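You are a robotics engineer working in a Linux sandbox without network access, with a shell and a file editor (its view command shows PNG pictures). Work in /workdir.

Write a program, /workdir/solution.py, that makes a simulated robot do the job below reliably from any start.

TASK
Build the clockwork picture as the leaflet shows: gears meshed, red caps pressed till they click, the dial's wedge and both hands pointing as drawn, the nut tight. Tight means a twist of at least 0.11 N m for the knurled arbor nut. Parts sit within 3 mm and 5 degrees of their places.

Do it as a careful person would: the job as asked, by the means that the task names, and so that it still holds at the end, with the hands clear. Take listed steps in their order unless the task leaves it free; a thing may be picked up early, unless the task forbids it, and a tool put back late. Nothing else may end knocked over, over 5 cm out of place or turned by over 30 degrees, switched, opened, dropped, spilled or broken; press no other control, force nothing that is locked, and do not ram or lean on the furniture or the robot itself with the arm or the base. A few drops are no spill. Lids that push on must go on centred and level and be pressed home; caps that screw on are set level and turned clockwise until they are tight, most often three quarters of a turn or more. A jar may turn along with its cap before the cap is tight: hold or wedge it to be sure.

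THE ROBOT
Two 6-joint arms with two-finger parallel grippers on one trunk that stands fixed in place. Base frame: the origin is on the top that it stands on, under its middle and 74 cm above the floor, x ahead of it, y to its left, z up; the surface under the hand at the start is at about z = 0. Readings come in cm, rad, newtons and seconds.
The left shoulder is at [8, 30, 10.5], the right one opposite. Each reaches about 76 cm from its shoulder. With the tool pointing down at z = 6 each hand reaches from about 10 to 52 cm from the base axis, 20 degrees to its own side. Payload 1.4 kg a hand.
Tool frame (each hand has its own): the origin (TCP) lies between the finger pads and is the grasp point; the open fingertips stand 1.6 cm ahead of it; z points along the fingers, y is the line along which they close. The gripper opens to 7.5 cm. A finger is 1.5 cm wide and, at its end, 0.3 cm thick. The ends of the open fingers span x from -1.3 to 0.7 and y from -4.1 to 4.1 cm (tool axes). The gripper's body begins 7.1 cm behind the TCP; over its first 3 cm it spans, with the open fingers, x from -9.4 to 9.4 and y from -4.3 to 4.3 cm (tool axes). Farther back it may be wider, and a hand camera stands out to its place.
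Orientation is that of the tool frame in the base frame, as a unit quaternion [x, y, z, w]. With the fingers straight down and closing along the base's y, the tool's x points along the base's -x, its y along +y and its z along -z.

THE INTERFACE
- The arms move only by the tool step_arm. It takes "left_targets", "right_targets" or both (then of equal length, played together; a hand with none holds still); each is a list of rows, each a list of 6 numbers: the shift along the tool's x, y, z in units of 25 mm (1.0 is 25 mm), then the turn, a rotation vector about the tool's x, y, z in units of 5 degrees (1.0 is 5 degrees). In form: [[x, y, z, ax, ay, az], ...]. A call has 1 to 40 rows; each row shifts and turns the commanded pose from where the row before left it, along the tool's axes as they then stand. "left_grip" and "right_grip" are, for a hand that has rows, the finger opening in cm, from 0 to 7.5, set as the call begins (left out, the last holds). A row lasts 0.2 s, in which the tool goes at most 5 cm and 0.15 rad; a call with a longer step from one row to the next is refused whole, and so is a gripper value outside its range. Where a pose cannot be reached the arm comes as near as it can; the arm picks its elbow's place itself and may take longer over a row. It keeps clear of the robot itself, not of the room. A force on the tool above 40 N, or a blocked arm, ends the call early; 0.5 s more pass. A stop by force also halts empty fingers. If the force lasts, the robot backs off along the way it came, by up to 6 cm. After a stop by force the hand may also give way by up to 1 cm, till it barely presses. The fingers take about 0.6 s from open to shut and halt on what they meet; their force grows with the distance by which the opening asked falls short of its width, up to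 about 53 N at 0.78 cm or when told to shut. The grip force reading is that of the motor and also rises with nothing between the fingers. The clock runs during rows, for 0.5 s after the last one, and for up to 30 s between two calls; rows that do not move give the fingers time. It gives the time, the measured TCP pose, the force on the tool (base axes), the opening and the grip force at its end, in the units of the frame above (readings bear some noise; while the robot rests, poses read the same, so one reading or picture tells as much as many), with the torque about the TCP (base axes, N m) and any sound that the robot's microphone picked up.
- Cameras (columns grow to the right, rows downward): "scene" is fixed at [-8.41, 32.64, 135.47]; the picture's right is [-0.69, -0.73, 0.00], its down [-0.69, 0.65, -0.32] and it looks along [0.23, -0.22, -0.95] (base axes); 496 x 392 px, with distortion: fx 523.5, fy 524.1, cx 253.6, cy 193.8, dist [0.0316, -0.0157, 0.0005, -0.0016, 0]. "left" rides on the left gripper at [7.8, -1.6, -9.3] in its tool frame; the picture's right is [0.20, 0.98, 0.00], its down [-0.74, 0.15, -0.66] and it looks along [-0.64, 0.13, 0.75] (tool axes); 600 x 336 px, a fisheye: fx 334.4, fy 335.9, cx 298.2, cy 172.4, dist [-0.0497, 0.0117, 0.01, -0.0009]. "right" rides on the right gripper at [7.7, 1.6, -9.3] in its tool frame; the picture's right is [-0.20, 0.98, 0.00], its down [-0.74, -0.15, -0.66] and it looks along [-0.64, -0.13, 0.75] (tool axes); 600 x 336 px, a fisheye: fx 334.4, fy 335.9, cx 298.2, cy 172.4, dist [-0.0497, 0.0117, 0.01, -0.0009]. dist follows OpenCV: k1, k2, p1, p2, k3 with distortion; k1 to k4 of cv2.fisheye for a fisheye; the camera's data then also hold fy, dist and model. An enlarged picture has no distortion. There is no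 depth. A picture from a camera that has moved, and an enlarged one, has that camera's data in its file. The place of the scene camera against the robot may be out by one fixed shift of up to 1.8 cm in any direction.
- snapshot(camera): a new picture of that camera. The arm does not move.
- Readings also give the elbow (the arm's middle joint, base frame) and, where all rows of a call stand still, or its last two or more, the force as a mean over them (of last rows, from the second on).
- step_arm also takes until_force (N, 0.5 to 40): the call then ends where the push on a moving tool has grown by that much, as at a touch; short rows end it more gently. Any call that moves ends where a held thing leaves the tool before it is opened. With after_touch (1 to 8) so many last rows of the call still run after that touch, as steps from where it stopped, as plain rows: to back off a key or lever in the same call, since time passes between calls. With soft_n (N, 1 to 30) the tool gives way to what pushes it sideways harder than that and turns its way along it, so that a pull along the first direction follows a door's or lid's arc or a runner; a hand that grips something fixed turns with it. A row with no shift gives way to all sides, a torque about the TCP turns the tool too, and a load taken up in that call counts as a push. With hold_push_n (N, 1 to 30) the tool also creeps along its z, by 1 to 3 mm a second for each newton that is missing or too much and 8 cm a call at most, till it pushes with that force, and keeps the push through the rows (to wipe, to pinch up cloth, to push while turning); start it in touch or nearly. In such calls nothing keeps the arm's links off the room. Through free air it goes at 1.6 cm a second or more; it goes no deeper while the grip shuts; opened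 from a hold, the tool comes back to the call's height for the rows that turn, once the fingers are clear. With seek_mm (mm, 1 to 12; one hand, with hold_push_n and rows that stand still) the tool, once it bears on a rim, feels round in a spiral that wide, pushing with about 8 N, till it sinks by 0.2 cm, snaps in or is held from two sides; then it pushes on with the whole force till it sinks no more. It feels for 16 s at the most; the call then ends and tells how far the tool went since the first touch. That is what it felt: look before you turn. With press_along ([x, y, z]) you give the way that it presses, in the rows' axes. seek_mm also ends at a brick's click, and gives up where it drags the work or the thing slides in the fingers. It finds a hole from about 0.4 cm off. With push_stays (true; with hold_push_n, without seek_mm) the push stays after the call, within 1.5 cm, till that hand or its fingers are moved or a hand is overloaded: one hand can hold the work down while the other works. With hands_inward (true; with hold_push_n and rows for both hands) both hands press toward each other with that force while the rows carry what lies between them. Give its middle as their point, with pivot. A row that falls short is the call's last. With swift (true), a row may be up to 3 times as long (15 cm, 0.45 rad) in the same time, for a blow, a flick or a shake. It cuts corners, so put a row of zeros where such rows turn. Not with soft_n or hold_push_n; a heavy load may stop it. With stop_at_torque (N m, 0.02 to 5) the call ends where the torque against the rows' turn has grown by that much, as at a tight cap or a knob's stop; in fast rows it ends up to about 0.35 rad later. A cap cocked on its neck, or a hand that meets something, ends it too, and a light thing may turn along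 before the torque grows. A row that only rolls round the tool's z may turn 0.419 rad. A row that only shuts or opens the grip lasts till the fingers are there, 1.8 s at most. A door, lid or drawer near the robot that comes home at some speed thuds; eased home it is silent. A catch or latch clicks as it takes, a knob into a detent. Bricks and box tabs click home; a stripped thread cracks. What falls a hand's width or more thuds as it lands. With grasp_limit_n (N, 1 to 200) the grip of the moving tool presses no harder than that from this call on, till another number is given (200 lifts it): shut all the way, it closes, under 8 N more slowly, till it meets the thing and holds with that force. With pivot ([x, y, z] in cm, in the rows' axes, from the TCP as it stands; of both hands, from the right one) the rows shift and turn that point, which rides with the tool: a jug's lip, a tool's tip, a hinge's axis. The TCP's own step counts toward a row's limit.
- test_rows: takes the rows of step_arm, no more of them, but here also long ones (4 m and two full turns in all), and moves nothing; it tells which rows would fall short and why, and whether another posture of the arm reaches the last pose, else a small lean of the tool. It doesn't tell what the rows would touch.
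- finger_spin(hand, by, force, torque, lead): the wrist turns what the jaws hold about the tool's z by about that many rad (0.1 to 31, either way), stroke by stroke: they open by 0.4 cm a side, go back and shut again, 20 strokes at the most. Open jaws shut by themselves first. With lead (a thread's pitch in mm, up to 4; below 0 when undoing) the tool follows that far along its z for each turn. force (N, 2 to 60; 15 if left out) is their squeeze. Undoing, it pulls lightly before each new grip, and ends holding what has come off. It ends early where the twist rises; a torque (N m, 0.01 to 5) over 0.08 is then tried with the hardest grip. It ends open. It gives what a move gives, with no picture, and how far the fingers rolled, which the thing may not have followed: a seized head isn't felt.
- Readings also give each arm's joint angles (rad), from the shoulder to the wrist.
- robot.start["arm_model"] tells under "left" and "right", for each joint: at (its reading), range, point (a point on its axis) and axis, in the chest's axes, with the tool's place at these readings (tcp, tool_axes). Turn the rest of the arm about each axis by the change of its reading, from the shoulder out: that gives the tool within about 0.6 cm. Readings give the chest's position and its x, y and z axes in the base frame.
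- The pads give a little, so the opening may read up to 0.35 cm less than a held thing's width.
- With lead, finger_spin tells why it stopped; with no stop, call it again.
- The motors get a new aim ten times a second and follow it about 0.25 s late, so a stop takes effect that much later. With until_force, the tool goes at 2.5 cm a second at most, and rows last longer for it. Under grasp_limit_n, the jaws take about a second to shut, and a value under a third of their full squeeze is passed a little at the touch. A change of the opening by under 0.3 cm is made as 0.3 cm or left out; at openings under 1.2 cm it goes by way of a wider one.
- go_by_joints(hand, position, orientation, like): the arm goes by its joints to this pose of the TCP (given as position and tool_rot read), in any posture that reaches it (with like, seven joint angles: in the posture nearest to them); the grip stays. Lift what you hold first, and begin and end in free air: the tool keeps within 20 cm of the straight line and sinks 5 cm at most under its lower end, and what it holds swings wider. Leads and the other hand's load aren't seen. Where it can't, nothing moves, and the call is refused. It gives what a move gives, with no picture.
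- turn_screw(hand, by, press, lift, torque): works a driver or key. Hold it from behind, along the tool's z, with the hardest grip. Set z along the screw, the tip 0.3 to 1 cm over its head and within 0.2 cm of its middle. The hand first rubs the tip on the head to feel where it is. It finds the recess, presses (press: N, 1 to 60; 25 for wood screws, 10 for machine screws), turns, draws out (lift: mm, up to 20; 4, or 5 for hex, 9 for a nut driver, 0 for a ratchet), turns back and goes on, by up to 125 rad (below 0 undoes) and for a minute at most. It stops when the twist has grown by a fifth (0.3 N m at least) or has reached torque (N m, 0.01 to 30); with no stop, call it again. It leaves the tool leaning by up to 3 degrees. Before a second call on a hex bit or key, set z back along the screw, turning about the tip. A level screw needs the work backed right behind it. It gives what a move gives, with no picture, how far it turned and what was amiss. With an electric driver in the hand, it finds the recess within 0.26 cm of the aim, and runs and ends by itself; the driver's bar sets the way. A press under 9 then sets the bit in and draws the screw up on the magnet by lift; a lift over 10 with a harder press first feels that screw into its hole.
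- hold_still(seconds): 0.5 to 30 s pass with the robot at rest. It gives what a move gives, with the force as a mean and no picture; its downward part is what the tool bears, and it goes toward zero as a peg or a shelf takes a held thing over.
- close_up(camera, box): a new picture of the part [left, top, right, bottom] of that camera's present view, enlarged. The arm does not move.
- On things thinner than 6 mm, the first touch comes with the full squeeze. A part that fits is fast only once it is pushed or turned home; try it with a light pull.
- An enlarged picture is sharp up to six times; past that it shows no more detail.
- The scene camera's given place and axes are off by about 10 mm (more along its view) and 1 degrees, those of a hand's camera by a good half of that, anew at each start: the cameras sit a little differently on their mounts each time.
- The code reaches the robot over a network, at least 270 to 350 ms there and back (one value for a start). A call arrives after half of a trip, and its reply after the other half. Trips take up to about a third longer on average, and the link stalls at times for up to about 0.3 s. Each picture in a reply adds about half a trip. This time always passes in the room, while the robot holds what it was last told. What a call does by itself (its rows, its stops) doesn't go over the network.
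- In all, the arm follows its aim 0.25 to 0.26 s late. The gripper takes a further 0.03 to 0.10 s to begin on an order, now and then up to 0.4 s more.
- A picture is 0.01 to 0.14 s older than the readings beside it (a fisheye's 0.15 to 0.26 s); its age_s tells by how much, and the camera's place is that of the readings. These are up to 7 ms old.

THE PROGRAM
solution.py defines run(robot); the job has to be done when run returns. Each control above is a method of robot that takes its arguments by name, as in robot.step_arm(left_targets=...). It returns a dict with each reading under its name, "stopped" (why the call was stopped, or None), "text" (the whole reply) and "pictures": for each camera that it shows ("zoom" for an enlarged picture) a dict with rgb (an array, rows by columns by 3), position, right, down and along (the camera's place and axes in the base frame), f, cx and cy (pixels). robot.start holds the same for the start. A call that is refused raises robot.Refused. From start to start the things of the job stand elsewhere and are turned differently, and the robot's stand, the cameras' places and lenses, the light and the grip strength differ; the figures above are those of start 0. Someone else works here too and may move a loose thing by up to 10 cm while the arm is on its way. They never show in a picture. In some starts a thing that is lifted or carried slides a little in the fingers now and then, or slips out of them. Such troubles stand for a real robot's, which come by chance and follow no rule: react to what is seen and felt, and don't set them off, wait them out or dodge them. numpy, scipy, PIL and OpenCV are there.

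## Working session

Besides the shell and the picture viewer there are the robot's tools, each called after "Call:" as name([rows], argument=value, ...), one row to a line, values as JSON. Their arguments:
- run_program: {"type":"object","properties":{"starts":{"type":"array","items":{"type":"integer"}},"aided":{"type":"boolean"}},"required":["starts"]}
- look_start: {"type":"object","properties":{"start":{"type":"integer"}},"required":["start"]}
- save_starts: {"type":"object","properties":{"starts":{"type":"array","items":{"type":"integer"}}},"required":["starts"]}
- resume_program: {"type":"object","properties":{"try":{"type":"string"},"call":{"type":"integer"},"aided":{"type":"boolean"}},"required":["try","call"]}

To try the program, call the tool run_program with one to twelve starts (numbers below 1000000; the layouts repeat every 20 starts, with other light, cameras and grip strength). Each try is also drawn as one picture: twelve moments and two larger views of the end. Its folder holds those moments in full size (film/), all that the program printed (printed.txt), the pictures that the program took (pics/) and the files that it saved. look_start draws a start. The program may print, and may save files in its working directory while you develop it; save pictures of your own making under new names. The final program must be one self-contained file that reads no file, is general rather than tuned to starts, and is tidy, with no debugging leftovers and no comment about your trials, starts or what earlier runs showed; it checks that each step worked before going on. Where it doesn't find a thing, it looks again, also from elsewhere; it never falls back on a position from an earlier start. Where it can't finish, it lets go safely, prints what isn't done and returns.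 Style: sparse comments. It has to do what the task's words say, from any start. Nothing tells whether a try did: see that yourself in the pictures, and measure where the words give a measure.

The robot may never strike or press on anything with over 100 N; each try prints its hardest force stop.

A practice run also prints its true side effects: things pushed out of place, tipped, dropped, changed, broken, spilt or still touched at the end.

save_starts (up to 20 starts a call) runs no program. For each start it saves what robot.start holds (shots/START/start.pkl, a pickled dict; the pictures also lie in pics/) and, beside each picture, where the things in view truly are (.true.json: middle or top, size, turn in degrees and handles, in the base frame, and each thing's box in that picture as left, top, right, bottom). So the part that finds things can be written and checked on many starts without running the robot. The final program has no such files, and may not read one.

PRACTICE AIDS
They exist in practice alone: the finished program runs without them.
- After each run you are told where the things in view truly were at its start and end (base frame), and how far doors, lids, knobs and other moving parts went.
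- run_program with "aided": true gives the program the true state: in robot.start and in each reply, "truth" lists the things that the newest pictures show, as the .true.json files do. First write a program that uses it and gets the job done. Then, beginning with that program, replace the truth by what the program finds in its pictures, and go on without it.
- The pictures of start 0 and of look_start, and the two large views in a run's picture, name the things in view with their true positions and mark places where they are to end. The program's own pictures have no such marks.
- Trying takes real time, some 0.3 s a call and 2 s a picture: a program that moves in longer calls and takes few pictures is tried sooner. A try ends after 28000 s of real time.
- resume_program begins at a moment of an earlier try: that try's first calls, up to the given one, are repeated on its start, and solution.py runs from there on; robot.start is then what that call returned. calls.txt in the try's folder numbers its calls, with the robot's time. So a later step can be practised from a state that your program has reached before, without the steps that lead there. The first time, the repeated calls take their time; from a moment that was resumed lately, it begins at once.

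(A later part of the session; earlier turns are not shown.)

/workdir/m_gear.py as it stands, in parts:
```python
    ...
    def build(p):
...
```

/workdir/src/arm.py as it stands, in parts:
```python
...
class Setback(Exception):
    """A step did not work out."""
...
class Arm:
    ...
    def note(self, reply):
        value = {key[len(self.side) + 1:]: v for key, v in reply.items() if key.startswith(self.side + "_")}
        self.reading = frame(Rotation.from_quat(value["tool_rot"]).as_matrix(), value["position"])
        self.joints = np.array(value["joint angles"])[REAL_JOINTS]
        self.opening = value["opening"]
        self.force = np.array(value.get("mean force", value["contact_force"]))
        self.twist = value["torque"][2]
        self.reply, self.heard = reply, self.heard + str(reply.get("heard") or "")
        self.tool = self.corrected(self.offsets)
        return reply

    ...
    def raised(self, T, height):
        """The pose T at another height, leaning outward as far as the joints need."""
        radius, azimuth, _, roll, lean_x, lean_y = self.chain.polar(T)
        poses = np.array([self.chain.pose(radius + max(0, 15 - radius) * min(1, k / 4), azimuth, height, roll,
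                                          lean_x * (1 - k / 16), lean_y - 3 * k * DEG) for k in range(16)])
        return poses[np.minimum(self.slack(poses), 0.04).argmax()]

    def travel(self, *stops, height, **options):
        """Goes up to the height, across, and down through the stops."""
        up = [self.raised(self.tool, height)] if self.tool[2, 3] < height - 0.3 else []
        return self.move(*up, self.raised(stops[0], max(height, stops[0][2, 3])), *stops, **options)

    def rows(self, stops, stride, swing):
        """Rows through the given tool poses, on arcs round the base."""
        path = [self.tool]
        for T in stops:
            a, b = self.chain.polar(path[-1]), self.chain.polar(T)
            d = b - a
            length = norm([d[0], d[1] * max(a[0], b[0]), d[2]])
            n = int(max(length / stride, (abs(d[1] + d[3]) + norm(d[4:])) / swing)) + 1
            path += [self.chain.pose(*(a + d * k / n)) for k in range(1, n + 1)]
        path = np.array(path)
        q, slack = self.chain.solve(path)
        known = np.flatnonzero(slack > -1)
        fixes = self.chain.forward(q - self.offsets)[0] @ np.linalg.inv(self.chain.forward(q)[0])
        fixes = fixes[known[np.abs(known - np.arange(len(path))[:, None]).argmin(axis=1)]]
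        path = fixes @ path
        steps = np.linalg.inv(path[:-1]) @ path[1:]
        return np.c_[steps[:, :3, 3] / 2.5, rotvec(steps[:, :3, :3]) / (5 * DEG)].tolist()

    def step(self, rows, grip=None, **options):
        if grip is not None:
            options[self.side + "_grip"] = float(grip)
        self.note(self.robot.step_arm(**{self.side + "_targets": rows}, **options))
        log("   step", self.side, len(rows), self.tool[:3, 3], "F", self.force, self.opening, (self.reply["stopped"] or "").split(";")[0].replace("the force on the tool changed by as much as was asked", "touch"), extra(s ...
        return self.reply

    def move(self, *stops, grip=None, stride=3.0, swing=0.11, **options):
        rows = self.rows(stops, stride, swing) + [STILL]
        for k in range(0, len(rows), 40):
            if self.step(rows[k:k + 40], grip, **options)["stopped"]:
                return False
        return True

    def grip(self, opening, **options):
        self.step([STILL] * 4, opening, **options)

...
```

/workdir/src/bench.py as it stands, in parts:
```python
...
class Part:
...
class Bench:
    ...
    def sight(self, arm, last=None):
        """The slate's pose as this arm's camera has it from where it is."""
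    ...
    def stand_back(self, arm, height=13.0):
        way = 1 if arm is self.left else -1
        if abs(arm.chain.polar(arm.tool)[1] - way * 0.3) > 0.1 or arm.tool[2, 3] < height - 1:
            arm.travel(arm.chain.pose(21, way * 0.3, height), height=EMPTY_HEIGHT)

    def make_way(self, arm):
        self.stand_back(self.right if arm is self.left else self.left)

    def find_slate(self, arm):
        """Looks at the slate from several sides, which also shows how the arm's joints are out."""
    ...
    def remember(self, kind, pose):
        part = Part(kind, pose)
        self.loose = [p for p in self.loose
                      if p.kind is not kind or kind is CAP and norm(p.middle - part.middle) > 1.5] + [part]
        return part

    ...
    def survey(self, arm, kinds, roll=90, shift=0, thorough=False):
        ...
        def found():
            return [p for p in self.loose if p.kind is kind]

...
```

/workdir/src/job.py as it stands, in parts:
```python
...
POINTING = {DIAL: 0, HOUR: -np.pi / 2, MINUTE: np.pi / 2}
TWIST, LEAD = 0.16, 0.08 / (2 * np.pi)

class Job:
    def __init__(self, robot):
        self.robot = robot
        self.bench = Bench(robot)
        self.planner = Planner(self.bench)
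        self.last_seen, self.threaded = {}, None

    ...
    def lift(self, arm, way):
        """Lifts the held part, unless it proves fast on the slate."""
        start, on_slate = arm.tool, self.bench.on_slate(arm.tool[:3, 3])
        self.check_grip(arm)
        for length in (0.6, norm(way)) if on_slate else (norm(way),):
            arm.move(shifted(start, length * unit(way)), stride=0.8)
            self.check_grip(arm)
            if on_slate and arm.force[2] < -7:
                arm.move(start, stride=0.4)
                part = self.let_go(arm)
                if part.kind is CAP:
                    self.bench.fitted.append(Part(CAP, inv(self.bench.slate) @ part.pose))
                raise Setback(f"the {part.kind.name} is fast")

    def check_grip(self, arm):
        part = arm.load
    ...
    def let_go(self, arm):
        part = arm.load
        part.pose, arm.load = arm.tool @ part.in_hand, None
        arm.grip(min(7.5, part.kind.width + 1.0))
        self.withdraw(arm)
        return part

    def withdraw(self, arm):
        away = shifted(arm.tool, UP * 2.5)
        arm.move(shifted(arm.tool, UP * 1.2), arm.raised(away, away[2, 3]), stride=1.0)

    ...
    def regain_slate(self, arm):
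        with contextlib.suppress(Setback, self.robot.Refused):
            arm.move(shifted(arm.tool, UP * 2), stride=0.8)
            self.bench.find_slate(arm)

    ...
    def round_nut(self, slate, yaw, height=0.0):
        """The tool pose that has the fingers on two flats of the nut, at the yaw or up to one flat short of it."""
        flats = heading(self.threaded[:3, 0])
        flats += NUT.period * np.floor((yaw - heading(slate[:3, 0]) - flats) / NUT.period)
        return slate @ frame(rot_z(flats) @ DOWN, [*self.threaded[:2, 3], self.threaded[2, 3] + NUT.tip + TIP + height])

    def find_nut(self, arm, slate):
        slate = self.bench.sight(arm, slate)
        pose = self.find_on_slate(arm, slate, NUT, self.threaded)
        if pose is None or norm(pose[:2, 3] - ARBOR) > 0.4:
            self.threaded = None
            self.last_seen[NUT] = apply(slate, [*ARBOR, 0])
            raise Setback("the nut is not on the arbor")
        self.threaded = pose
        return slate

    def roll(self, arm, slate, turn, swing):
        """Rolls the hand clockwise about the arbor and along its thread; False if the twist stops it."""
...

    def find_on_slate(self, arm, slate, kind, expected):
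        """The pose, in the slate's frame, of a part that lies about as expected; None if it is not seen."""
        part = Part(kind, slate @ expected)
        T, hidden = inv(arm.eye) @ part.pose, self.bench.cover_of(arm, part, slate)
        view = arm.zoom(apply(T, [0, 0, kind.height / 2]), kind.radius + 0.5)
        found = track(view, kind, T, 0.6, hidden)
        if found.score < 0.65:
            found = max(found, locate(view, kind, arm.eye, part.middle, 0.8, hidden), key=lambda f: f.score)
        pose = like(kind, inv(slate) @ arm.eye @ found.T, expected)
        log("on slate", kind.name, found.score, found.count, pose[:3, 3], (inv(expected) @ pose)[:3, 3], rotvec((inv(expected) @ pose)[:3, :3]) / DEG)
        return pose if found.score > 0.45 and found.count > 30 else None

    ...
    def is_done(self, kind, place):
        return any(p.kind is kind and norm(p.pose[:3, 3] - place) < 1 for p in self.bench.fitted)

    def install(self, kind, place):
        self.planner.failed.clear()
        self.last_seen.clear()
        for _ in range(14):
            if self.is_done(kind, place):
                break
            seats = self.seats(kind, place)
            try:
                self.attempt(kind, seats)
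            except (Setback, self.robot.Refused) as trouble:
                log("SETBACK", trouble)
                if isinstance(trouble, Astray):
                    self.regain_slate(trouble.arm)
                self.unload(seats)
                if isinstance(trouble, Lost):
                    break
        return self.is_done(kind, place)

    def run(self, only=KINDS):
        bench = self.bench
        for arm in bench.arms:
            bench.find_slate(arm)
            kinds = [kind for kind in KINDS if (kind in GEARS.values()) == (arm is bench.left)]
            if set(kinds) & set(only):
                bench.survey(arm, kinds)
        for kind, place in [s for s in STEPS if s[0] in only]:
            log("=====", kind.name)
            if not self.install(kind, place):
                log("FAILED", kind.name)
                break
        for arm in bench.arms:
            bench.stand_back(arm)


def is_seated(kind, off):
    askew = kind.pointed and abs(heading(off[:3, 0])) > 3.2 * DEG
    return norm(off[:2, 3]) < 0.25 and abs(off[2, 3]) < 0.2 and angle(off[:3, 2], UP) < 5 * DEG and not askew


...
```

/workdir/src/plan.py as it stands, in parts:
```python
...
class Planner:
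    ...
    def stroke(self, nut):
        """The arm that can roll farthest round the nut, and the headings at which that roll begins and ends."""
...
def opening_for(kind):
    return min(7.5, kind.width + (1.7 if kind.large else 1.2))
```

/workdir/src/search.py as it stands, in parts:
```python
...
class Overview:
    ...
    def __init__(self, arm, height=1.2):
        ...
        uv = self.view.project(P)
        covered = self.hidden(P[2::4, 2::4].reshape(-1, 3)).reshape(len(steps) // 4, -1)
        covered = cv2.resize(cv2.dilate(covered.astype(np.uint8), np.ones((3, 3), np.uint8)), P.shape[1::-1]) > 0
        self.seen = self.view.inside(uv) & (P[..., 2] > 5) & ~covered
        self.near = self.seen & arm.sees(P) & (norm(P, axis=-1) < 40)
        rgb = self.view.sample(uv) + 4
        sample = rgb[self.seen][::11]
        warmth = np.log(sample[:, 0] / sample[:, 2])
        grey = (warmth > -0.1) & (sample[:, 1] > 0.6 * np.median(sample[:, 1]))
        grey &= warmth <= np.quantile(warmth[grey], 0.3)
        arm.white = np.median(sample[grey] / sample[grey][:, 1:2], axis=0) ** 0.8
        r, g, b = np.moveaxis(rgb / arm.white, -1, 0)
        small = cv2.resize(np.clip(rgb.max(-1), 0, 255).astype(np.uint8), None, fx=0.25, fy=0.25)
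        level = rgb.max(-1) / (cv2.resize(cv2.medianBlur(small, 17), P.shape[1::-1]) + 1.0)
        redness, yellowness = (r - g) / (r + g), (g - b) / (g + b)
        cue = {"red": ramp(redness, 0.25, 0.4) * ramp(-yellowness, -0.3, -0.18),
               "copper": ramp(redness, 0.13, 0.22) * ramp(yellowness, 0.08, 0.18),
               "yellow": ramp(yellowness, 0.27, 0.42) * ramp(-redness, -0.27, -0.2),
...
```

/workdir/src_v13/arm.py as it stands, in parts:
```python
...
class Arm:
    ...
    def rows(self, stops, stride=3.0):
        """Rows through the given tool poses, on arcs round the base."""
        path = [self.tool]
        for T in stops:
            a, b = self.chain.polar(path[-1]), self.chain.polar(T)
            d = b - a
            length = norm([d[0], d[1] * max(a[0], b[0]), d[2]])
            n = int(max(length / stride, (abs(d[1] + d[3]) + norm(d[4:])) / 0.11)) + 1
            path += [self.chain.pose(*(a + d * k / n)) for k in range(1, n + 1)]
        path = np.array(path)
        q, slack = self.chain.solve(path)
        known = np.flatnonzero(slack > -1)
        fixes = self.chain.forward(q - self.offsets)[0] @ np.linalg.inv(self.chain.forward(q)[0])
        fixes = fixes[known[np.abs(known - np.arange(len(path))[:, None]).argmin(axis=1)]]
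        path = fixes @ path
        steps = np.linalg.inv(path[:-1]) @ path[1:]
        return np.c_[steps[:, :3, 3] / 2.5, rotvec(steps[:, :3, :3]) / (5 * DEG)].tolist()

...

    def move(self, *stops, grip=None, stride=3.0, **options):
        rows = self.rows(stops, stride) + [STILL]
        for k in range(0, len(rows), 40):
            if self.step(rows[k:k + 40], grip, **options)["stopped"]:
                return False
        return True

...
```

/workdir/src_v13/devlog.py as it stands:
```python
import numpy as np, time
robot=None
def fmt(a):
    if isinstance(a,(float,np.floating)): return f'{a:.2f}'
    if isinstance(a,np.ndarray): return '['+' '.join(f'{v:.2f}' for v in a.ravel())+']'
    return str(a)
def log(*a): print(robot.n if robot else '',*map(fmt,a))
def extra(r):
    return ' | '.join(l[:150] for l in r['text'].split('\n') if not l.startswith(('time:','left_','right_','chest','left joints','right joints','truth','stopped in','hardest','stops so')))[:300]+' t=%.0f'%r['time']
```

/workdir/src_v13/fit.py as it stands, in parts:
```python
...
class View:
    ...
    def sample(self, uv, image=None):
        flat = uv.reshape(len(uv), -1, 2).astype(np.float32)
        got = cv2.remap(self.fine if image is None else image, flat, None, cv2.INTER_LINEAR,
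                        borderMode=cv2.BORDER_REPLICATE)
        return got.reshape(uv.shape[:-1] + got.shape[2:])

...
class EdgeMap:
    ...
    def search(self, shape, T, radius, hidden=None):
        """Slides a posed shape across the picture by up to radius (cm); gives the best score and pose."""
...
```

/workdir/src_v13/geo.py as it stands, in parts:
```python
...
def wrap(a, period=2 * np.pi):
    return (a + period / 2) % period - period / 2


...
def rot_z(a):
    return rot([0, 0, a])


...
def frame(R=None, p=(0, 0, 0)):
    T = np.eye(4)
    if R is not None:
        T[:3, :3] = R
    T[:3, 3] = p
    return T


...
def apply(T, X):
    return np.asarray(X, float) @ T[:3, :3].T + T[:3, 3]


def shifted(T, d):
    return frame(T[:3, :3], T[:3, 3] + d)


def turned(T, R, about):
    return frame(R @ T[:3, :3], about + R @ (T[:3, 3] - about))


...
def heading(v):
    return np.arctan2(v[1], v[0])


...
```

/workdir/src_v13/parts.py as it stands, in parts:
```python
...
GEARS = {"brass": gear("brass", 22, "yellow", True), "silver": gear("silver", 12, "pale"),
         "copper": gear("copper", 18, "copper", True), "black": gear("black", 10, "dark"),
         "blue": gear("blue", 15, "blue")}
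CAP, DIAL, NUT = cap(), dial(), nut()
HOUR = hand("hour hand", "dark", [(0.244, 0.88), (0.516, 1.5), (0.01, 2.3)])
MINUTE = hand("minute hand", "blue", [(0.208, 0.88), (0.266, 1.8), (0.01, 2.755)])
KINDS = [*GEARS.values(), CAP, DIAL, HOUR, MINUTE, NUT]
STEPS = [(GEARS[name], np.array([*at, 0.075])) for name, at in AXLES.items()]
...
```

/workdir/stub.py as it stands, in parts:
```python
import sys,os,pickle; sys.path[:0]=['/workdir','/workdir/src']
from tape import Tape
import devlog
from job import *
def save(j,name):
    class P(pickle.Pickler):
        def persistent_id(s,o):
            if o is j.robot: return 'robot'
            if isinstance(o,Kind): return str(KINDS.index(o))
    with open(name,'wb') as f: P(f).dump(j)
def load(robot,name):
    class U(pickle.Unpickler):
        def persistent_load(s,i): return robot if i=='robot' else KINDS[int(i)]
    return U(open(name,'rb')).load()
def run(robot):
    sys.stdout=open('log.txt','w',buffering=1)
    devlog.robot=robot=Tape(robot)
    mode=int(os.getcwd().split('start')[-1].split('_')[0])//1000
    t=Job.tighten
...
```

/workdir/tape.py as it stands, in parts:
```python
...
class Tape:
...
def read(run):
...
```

```bash
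cd /workdir && ls runs/014_start3005/*.pkl; sed -n '210,218p' runs/014_start3005/calls.txt | cut -c1-150; cat > solution.py <<'E'
import sys,glob; sys.path[:0]=['/workdir','/workdir/src']
from stub import *
def run(robot):
    sys.stdout=open('log.txt','w',buffering=1)
    devlog.robot=robot=Tape(robot)
    j=load(robot,sorted(glob.glob('/workdir/runs/014_start3005/state*.pkl'))[-1])
    for a in j.bench.arms: a.note(robot.start)
    arm=j.bench.right
    arm.heard=''
    log('start',arm.opening,arm.tool[:3,3],arm.twist)
    start=arm.tool; c=start[:3,3]
    def go(a): return shifted(turned(start,rot_z(-a),c),-a*LEAD*UP)
    arm.move(go(0.5),go(0.9),go(1.2),swing=0.05)
    for k in range(40):
        arm.step(arm.rows([turned(arm.tool,rot_z(-0.04),arm.tool[:3,3])],1,0.05)+[STILL]*3)
        log('twist',wrap(heading(start[:3,0])-heading(arm.tool[:3,0]))*1.0,np.array(arm.reply['right_torque']),arm.opening,arm.heard)
        if arm.heard or abs(arm.twist)>0.9: break
    arm.grip(4); j.withdraw(arm)
E
```

```text
runs/014_start3005/state123.pkl
runs/014_start3005/state229.pkl
runs/014_start3005/tape.pkl
210 478.3 s step_arm
211 486.1 s step_arm
212 486.4 s close_up
213 487.0 s close_up
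214 488.9 s step_arm
215 490.9 s step_arm
216 500.9 s step_arm
217 508.3 s step_arm
218 510.1 s step_arm
```

Call:
resume_program(try="runs/014_start3005", call=215, aided=true)

```text
start 3005: the program ran to its end; ended at 567 s after 43 calls; force stops 0; side effects: none; picture: runs/015_start3005/film.png
truly, at the start (base frame, cm): painted slate with axles middle [26.6, 0.8, 2.6], turned -173.0 degrees; brass gear wheel middle [45.5, 41.6, 1.2], turned -142.0 degrees; silver gear wheel middle [21.4, 38.2, 0.8], turned 74.0 degrees; copper gear wheel middle [31.4, 21.6, 1.3], turned 15.0 degrees; black gear wheel middle [36.1, 47.7, 1.2], turned -34.0 degrees; blue gear wheel middle [29.5, 34.0, 1.4], turned -178.0 degrees; clock dial middle [35.9, -16.1, 1.1], turned 59.0 degrees; black hour hand middle [28.7, -28.6, 1.1], turned 165.0 degrees; blue minute hand middle [39.7, -24.3, 1.1], turned 49.0 degrees; red axle cap middle [24.3, -16.1, 1.0], turned -141.0 degrees; red axle cap middle [44.8, -24.3, 0.7], turned -106.0 degrees; red axle cap middle [40.2, -35.3, 1.3], turned 55.0 degrees; red axle cap middle [45.2, -14.4, 0.7], turned -97.0 degrees; red axle cap middle [36.7, -40.8, 0.8], turned -13.0 degrees; knurled arbor nut middle [33.0, -32.9, 1.2], turned -144.0 degrees; clock parts board middle [34.5, -24.5, 0.3], turned -90.0 degrees
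truly, at the end (base frame, cm): painted slate with axles middle [26.6, 0.8, 2.6], turned -173.0 degrees; brass gear wheel middle [45.5, 41.6, 1.2], turned -142.0 degrees; silver gear wheel middle [21.4, 38.2, 0.8], turned 74.0 degrees; copper gear wheel middle [31.4, 21.6, 1.3], turned 15.0 degrees; black gear wheel middle [36.1, 47.7, 1.2], turned -34.0 degrees; blue gear wheel middle [29.5, 34.0, 1.4], turned -178.0 degrees; clock dial middle [17.9, -4.6, 2.0], turned -173.0 degrees; black hour hand middle [17.3, -4.6, 2.9], turned 96.0 degrees; blue minute hand middle [18.9, -4.5, 3.8], turned -85.0 degrees; red axle cap middle [24.3, -16.1, 1.0], turned -141.0 degrees; red axle cap middle [44.8, -24.3, 0.7], turned -106.0 degrees; red axle cap middle [40.2, -35.3, 1.3], turned 55.0 degrees; red axle cap middle [45.2, -14.4, 0.7], turned -97.0 degrees; red axle cap middle [36.7, -40.8, 0.8], turned -13.0 degrees; knurled arbor nut middle [18.0, -4.6, 4.9], turned -119.0 degrees; gear wheel board middle [34.5, 34.5, 0.3], turned -90.0 degrees
```

```bash
cd /workdir; grep -E "start|twist" runs/015_start3005/log.txt | cut -c1-150
```

```text
0 start 2.28 [17.28 -4.37 6.42] -0.04
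2 twist 1.22 [-0.11 -0.04 0.05] 2.24 
3 twist 1.26 [-0.15 -0.03 0.06] 2.24 
4 twist 1.30 [-0.14 -0.04 0.11] 2.24 
5 twist 1.35 [-0.08 -0.04 0.10] 2.24 
6 twist 1.38 [-0.16 0.01 0.11] 2.24 
7 twist 1.42 [-0.17 0.07 0.07] 2.24 
8 twist 1.46 [-0.04 0.01 0.12] 2.24 
9 twist 1.49 [-0.09 0.06 0.12] 2.24 
10 twist 1.53 [-0.16 0.03 0.12] 2.24 
11 twist 1.57 [-0.13 0.08 0.16] 2.24 
12 twist 1.61 [-0.13 -0.06 0.14] 2.24 
13 twist 1.65 [0.00 0.00 0.17] 2.24 
14 twist 1.69 [-0.15 0.01 0.20] 2.24 
15 twist 1.72 [0.13 0.16 0.25] 2.24 
16 twist 1.76 [-0.07 0.01 0.25] 2.24 
17 twist 1.80 [0.15 0.14 0.26] 2.24 
18 twist 1.83 [0.21 0.09 0.27] 2.24 
19 twist 1.88 [0.25 0.18 0.27] 2.24 
20 twist 1.91 [0.26 0.15 0.29] 2.24 
21 twist 1.95 [0.24 0.12 0.37] 2.24 
22 twist 1.98 [0.29 0.17 0.35] 2.24 
23 twist 2.03 [0.14 0.08 0.38] 2.24 
24 twist 2.06 [0.25 0.15 0.41] 2.24 
25 twist 2.10 [-0.14 -0.01 0.44] 2.24 
26 twist 2.14 [-0.04 0.00 0.46] 2.24 
27 twist 2.18 [0.19 0.12 0.46] 2.28 
28 twist 2.22 [0.27 0.06 0.43] 2.28 
29 twist 2.26 [0.23 0.06 0.44] 2.31 
30 twist 2.30 [0.31 0.13 0.43] 2.35 
31 twist 2.34 [0.08 0.11 0.44] 2.35 
32 twist 2.38 [0.18 0.11 0.50] 2.35 
33 twist 2.42 [0.25 0.08 0.41] 2.35 
34 twist 2.46 [0.29 0.05 0.38] 2.38 
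35 twist 2.50 [0.26 0.05 0.39] 2.38 
36 twist 2.55 [0.26 0.03 0.32] 2.38 
37 twist 2.59 [0.27 0.08 0.26] 2.38 
38 twist 2.64 [0.29 0.06 0.26] 2.38 
39 twist 2.68 [0.30 0.02 0.19] 2.38 
40 twist 2.73 [0.27 0.09 0.15] 2.35 
41 twist 2.77 [0.04 -0.02 0.14] 2.35 
```

```bash
cd /workdir && python - <<'E'
def sub(path, old, new):
    s=open(path).read()
    assert s.count(old)==1, (path, old, s.count(old))
    open(path,'w').write(s.replace(old,new))
sub('src/arm.py','''        self.twist = value["torque"][2]
''','')
sub('src/arm.py','def rows(self, stops, stride, swing):','def rows(self, stops, stride):')
sub('src/arm.py','norm(d[4:])) / swing)) + 1','norm(d[4:])) / 0.11)) + 1')
sub('src/arm.py','''stride=3.0, swing=0.11, **options):
        rows = self.rows(stops, stride, swing)''','''stride=3.0, **options):
        rows = self.rows(stops, stride)''')
sub('src/search.py','''        grey = (warmth > -0.1) & (sample[:, 1] > 0.6 * np.median(sample[:, 1]))
''','''        grey = sample[:, 1] > 0.6 * np.median(sample[:, 1])
        grey &= warmth >= min(-0.1, np.quantile(warmth[grey], 0.9))
''')
s=open('src/job.py').read()
a=s.index('    def find_nut('); b=s.index('    def find_on_slate(')
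s=s[:a]+'''    def roll(self, arm, slate, turn):
        """Turns the gripped nut clockwise along its thread; False if the twist ends that."""
        axis, start = slate[:3, 2], arm.tool
        stops = [shifted(turned(start, rot(-a * axis), apply(slate, self.threaded[:3, 3])), -a * LEAD * axis)
                 for a in np.linspace(0, turn, int(turn / 0.43) + 2)[1:]]
        arm.move(*stops, stop_at_torque=TWIST)
        self.threaded = self.threaded @ frame(rot_z(heading(arm.tool[:3, 0]) - heading(start[:3, 0])))
        log("roll", turn, (heading(start[:3, 0]) - heading(arm.tool[:3, 0])) % (2 * np.pi), "miss", (arm.tool - stops[-1])[:3, 3], arm.force, arm.heard)
        return "torque" not in (arm.reply["stopped"] or "")

    def tighten(self, seat):
        """Turns the nut down stroke by stroke; before each the open fingers are set round it anew."""
        bench, heights, stops, rolled = self.bench, [self.threaded[2, 3] - seat[2, 3]], 0, 0
        arm, first, last = self.planner.stroke(Part(NUT, bench.slate @ seat))
        bench.make_way(arm)
        over, wide = self.round_nut(bench.slate, first, 3), opening_for(NUT) + 0.4
        arm.travel(arm.raised(over, over[2, 3]), height=EMPTY_HEIGHT, grip=wide)
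        slate = bench.sight(arm)
        arm.move(self.round_nut(slate, first, 1.5), stride=0.5, until_force=8)
        while stops < 2 and rolled < 70 and self.threaded is not None:
            slate = bench.sight(arm, slate)
            pose = self.find_on_slate(arm, slate, NUT, self.threaded)
            if pose is not None:
                heights.append(pose[2, 3] - seat[2, 3])
                self.threaded = frame(rot_z(heading(pose[:3, 0])), seat[:3, 3] + UP * np.median(heights[-3:]))
            height, grasp = np.median(heights[-3:]), self.round_nut(slate, first)
            arm.move(shifted(grasp, UP * 0.3), grasp, stride=0.3, until_force=8)
            arm.grip(NUT.width - 0.55)
            held, turn = arm.opening > NUT.width - 0.35, (heading(-grasp[:3, 0]) - last) % (2 * np.pi)
            stops = stops + 1 if held and not self.roll(arm, slate, turn) and height < 0.2 else 0
            rolled += turn
            arm.grip(wide)
            arm.move(shifted(arm.tool, UP * 0.4), self.round_nut(slate, first, 0.5))
            if not held and pose is None or rolled > 18 and height > 0.42:
                bench.remember(NUT, slate @ self.threaded)
                self.threaded = None
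        self.withdraw(arm)
        if stops < 2:
            raise Setback("the nut does not come tight")
        bench.fitted.append(Part(NUT, self.threaded))
        self.check_hands(arm, bench.sight(arm, slate))

    def check_hands(self, arm, slate):
        """Strikes out a hand that the nut has dragged round."""
        for part in [p for p in self.bench.fitted if p.kind in (HOUR, MINUTE)]:
            pose = self.find_on_slate(arm, slate, part.kind, part.pose)
            if pose is not None and abs(wrap(heading(pose[:3, 0]) - POINTING[part.kind])) > 5 * DEG:
                self.bench.fitted.remove(part)

'''+s[b:]
a=s.index('    def run(self'); b=s.index('def is_seated(')
s=s[:a]+'''    def build(self):
        bench = self.bench
        for arm in bench.arms * 2:
            with contextlib.suppress(*self.troubles):
                if not arm.offsets.any():
                    bench.find_slate(arm)
        if bench.slate is None:
            return print("The slate was not found.")
        for arm in bench.arms:
            with contextlib.suppress(*self.troubles):
                bench.survey(arm, [kind for kind in KINDS if (kind in GEARS.values()) == (arm is bench.left)])
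        for kind, place in STEPS:
            log("=====", kind.name)
            if not self.install(kind, place):
                log("FAILED", kind.name)
                break

    def finish(self):
        """Takes the hands clear and tells how far the job got."""
        for arm in self.bench.arms:
            with contextlib.suppress(*self.troubles):
                if arm.load:
                    self.let_go(arm)
                self.bench.stand_back(arm)
        undone = [kind.name for kind, place in STEPS if not self.is_done(kind, place)]
        print("Not done: " + ", ".join(undone) if undone else "The clockwork picture is built.")


'''+s[b:]+'''

def run(robot):
    job = Job(robot)
    job.build()
    job.finish()
'''
s=s.replace('contextlib.suppress(Setback, self.robot.Refused)','contextlib.suppress(*self.troubles)').replace('except (Setback, self.robot.Refused) as trouble','except self.troubles as trouble')
open('src/job.py','w').write(s)
sub('src/job.py','''        self.robot = robot
        self.bench''','''        self.troubles = Setback, robot.Refused, ValueError, IndexError, cv2.error
        self.bench''')
sub('src/job.py','TWIST, LEAD = 0.16,','TWIST, LEAD = 0.17,')
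sub('src/job.py','''(yaw - heading(slate[:3, 0]) - flats)''','''(yaw + 8 * DEG - heading(slate[:3, 0]) - flats)''')
sub('src/job.py','''at the yaw or up to one flat short of it."""''','''as near to the yaw as the flats allow."""''')
sub('src/job.py','''                    self.bench.fitted.append(Part(CAP, inv(self.bench.slate) @ part.pose))
''','''                    self.bench.fitted.append(Part(CAP, inv(self.bench.slate) @ part.pose))
                elif part.kind is NUT:
                    self.threaded = inv(self.bench.slate) @ part.pose
''')
sub('src/job.py','''                log("SETBACK", trouble)
''','''                log("SETBACK", trouble, "" if isinstance(trouble, Setback) else __import__("traceback").format_exc())
                print(f"{kind.name}: {trouble}")
''')
E
cat > stub.py <<'E'
import sys,os; sys.path[:0]=['/workdir','/workdir/src']
from tape import Tape
import devlog, job
def run(robot):
    sys.stdout=open('log.txt','w',buffering=1)
    devlog.robot=robot=Tape(robot)
    mode=int(os.getcwd().split('start')[-1].split('_')[0])//1000
    K=job.KINDS
    only={1:K[:5],2:[job.CAP],3:K[6:],4:[job.NUT]}.get(mode,K)
    job.STEPS=[s for s in job.STEPS if s[0] in only]
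    job.run(robot)
E
cp stub.py solution.py; python build.py > /tmp/final.py && python -m pyflakes /tmp/final.py; python -c "
import sys; sys.path.insert(0,'/tmp'); import final"; awk 'length>120' /tmp/final.py | wc -l; wc -l /tmp/final.py; grep -n "self.robot" src/job.py
```

```text
6
1749 /tmp/final.py
python3.13: No module named pyflakes
```

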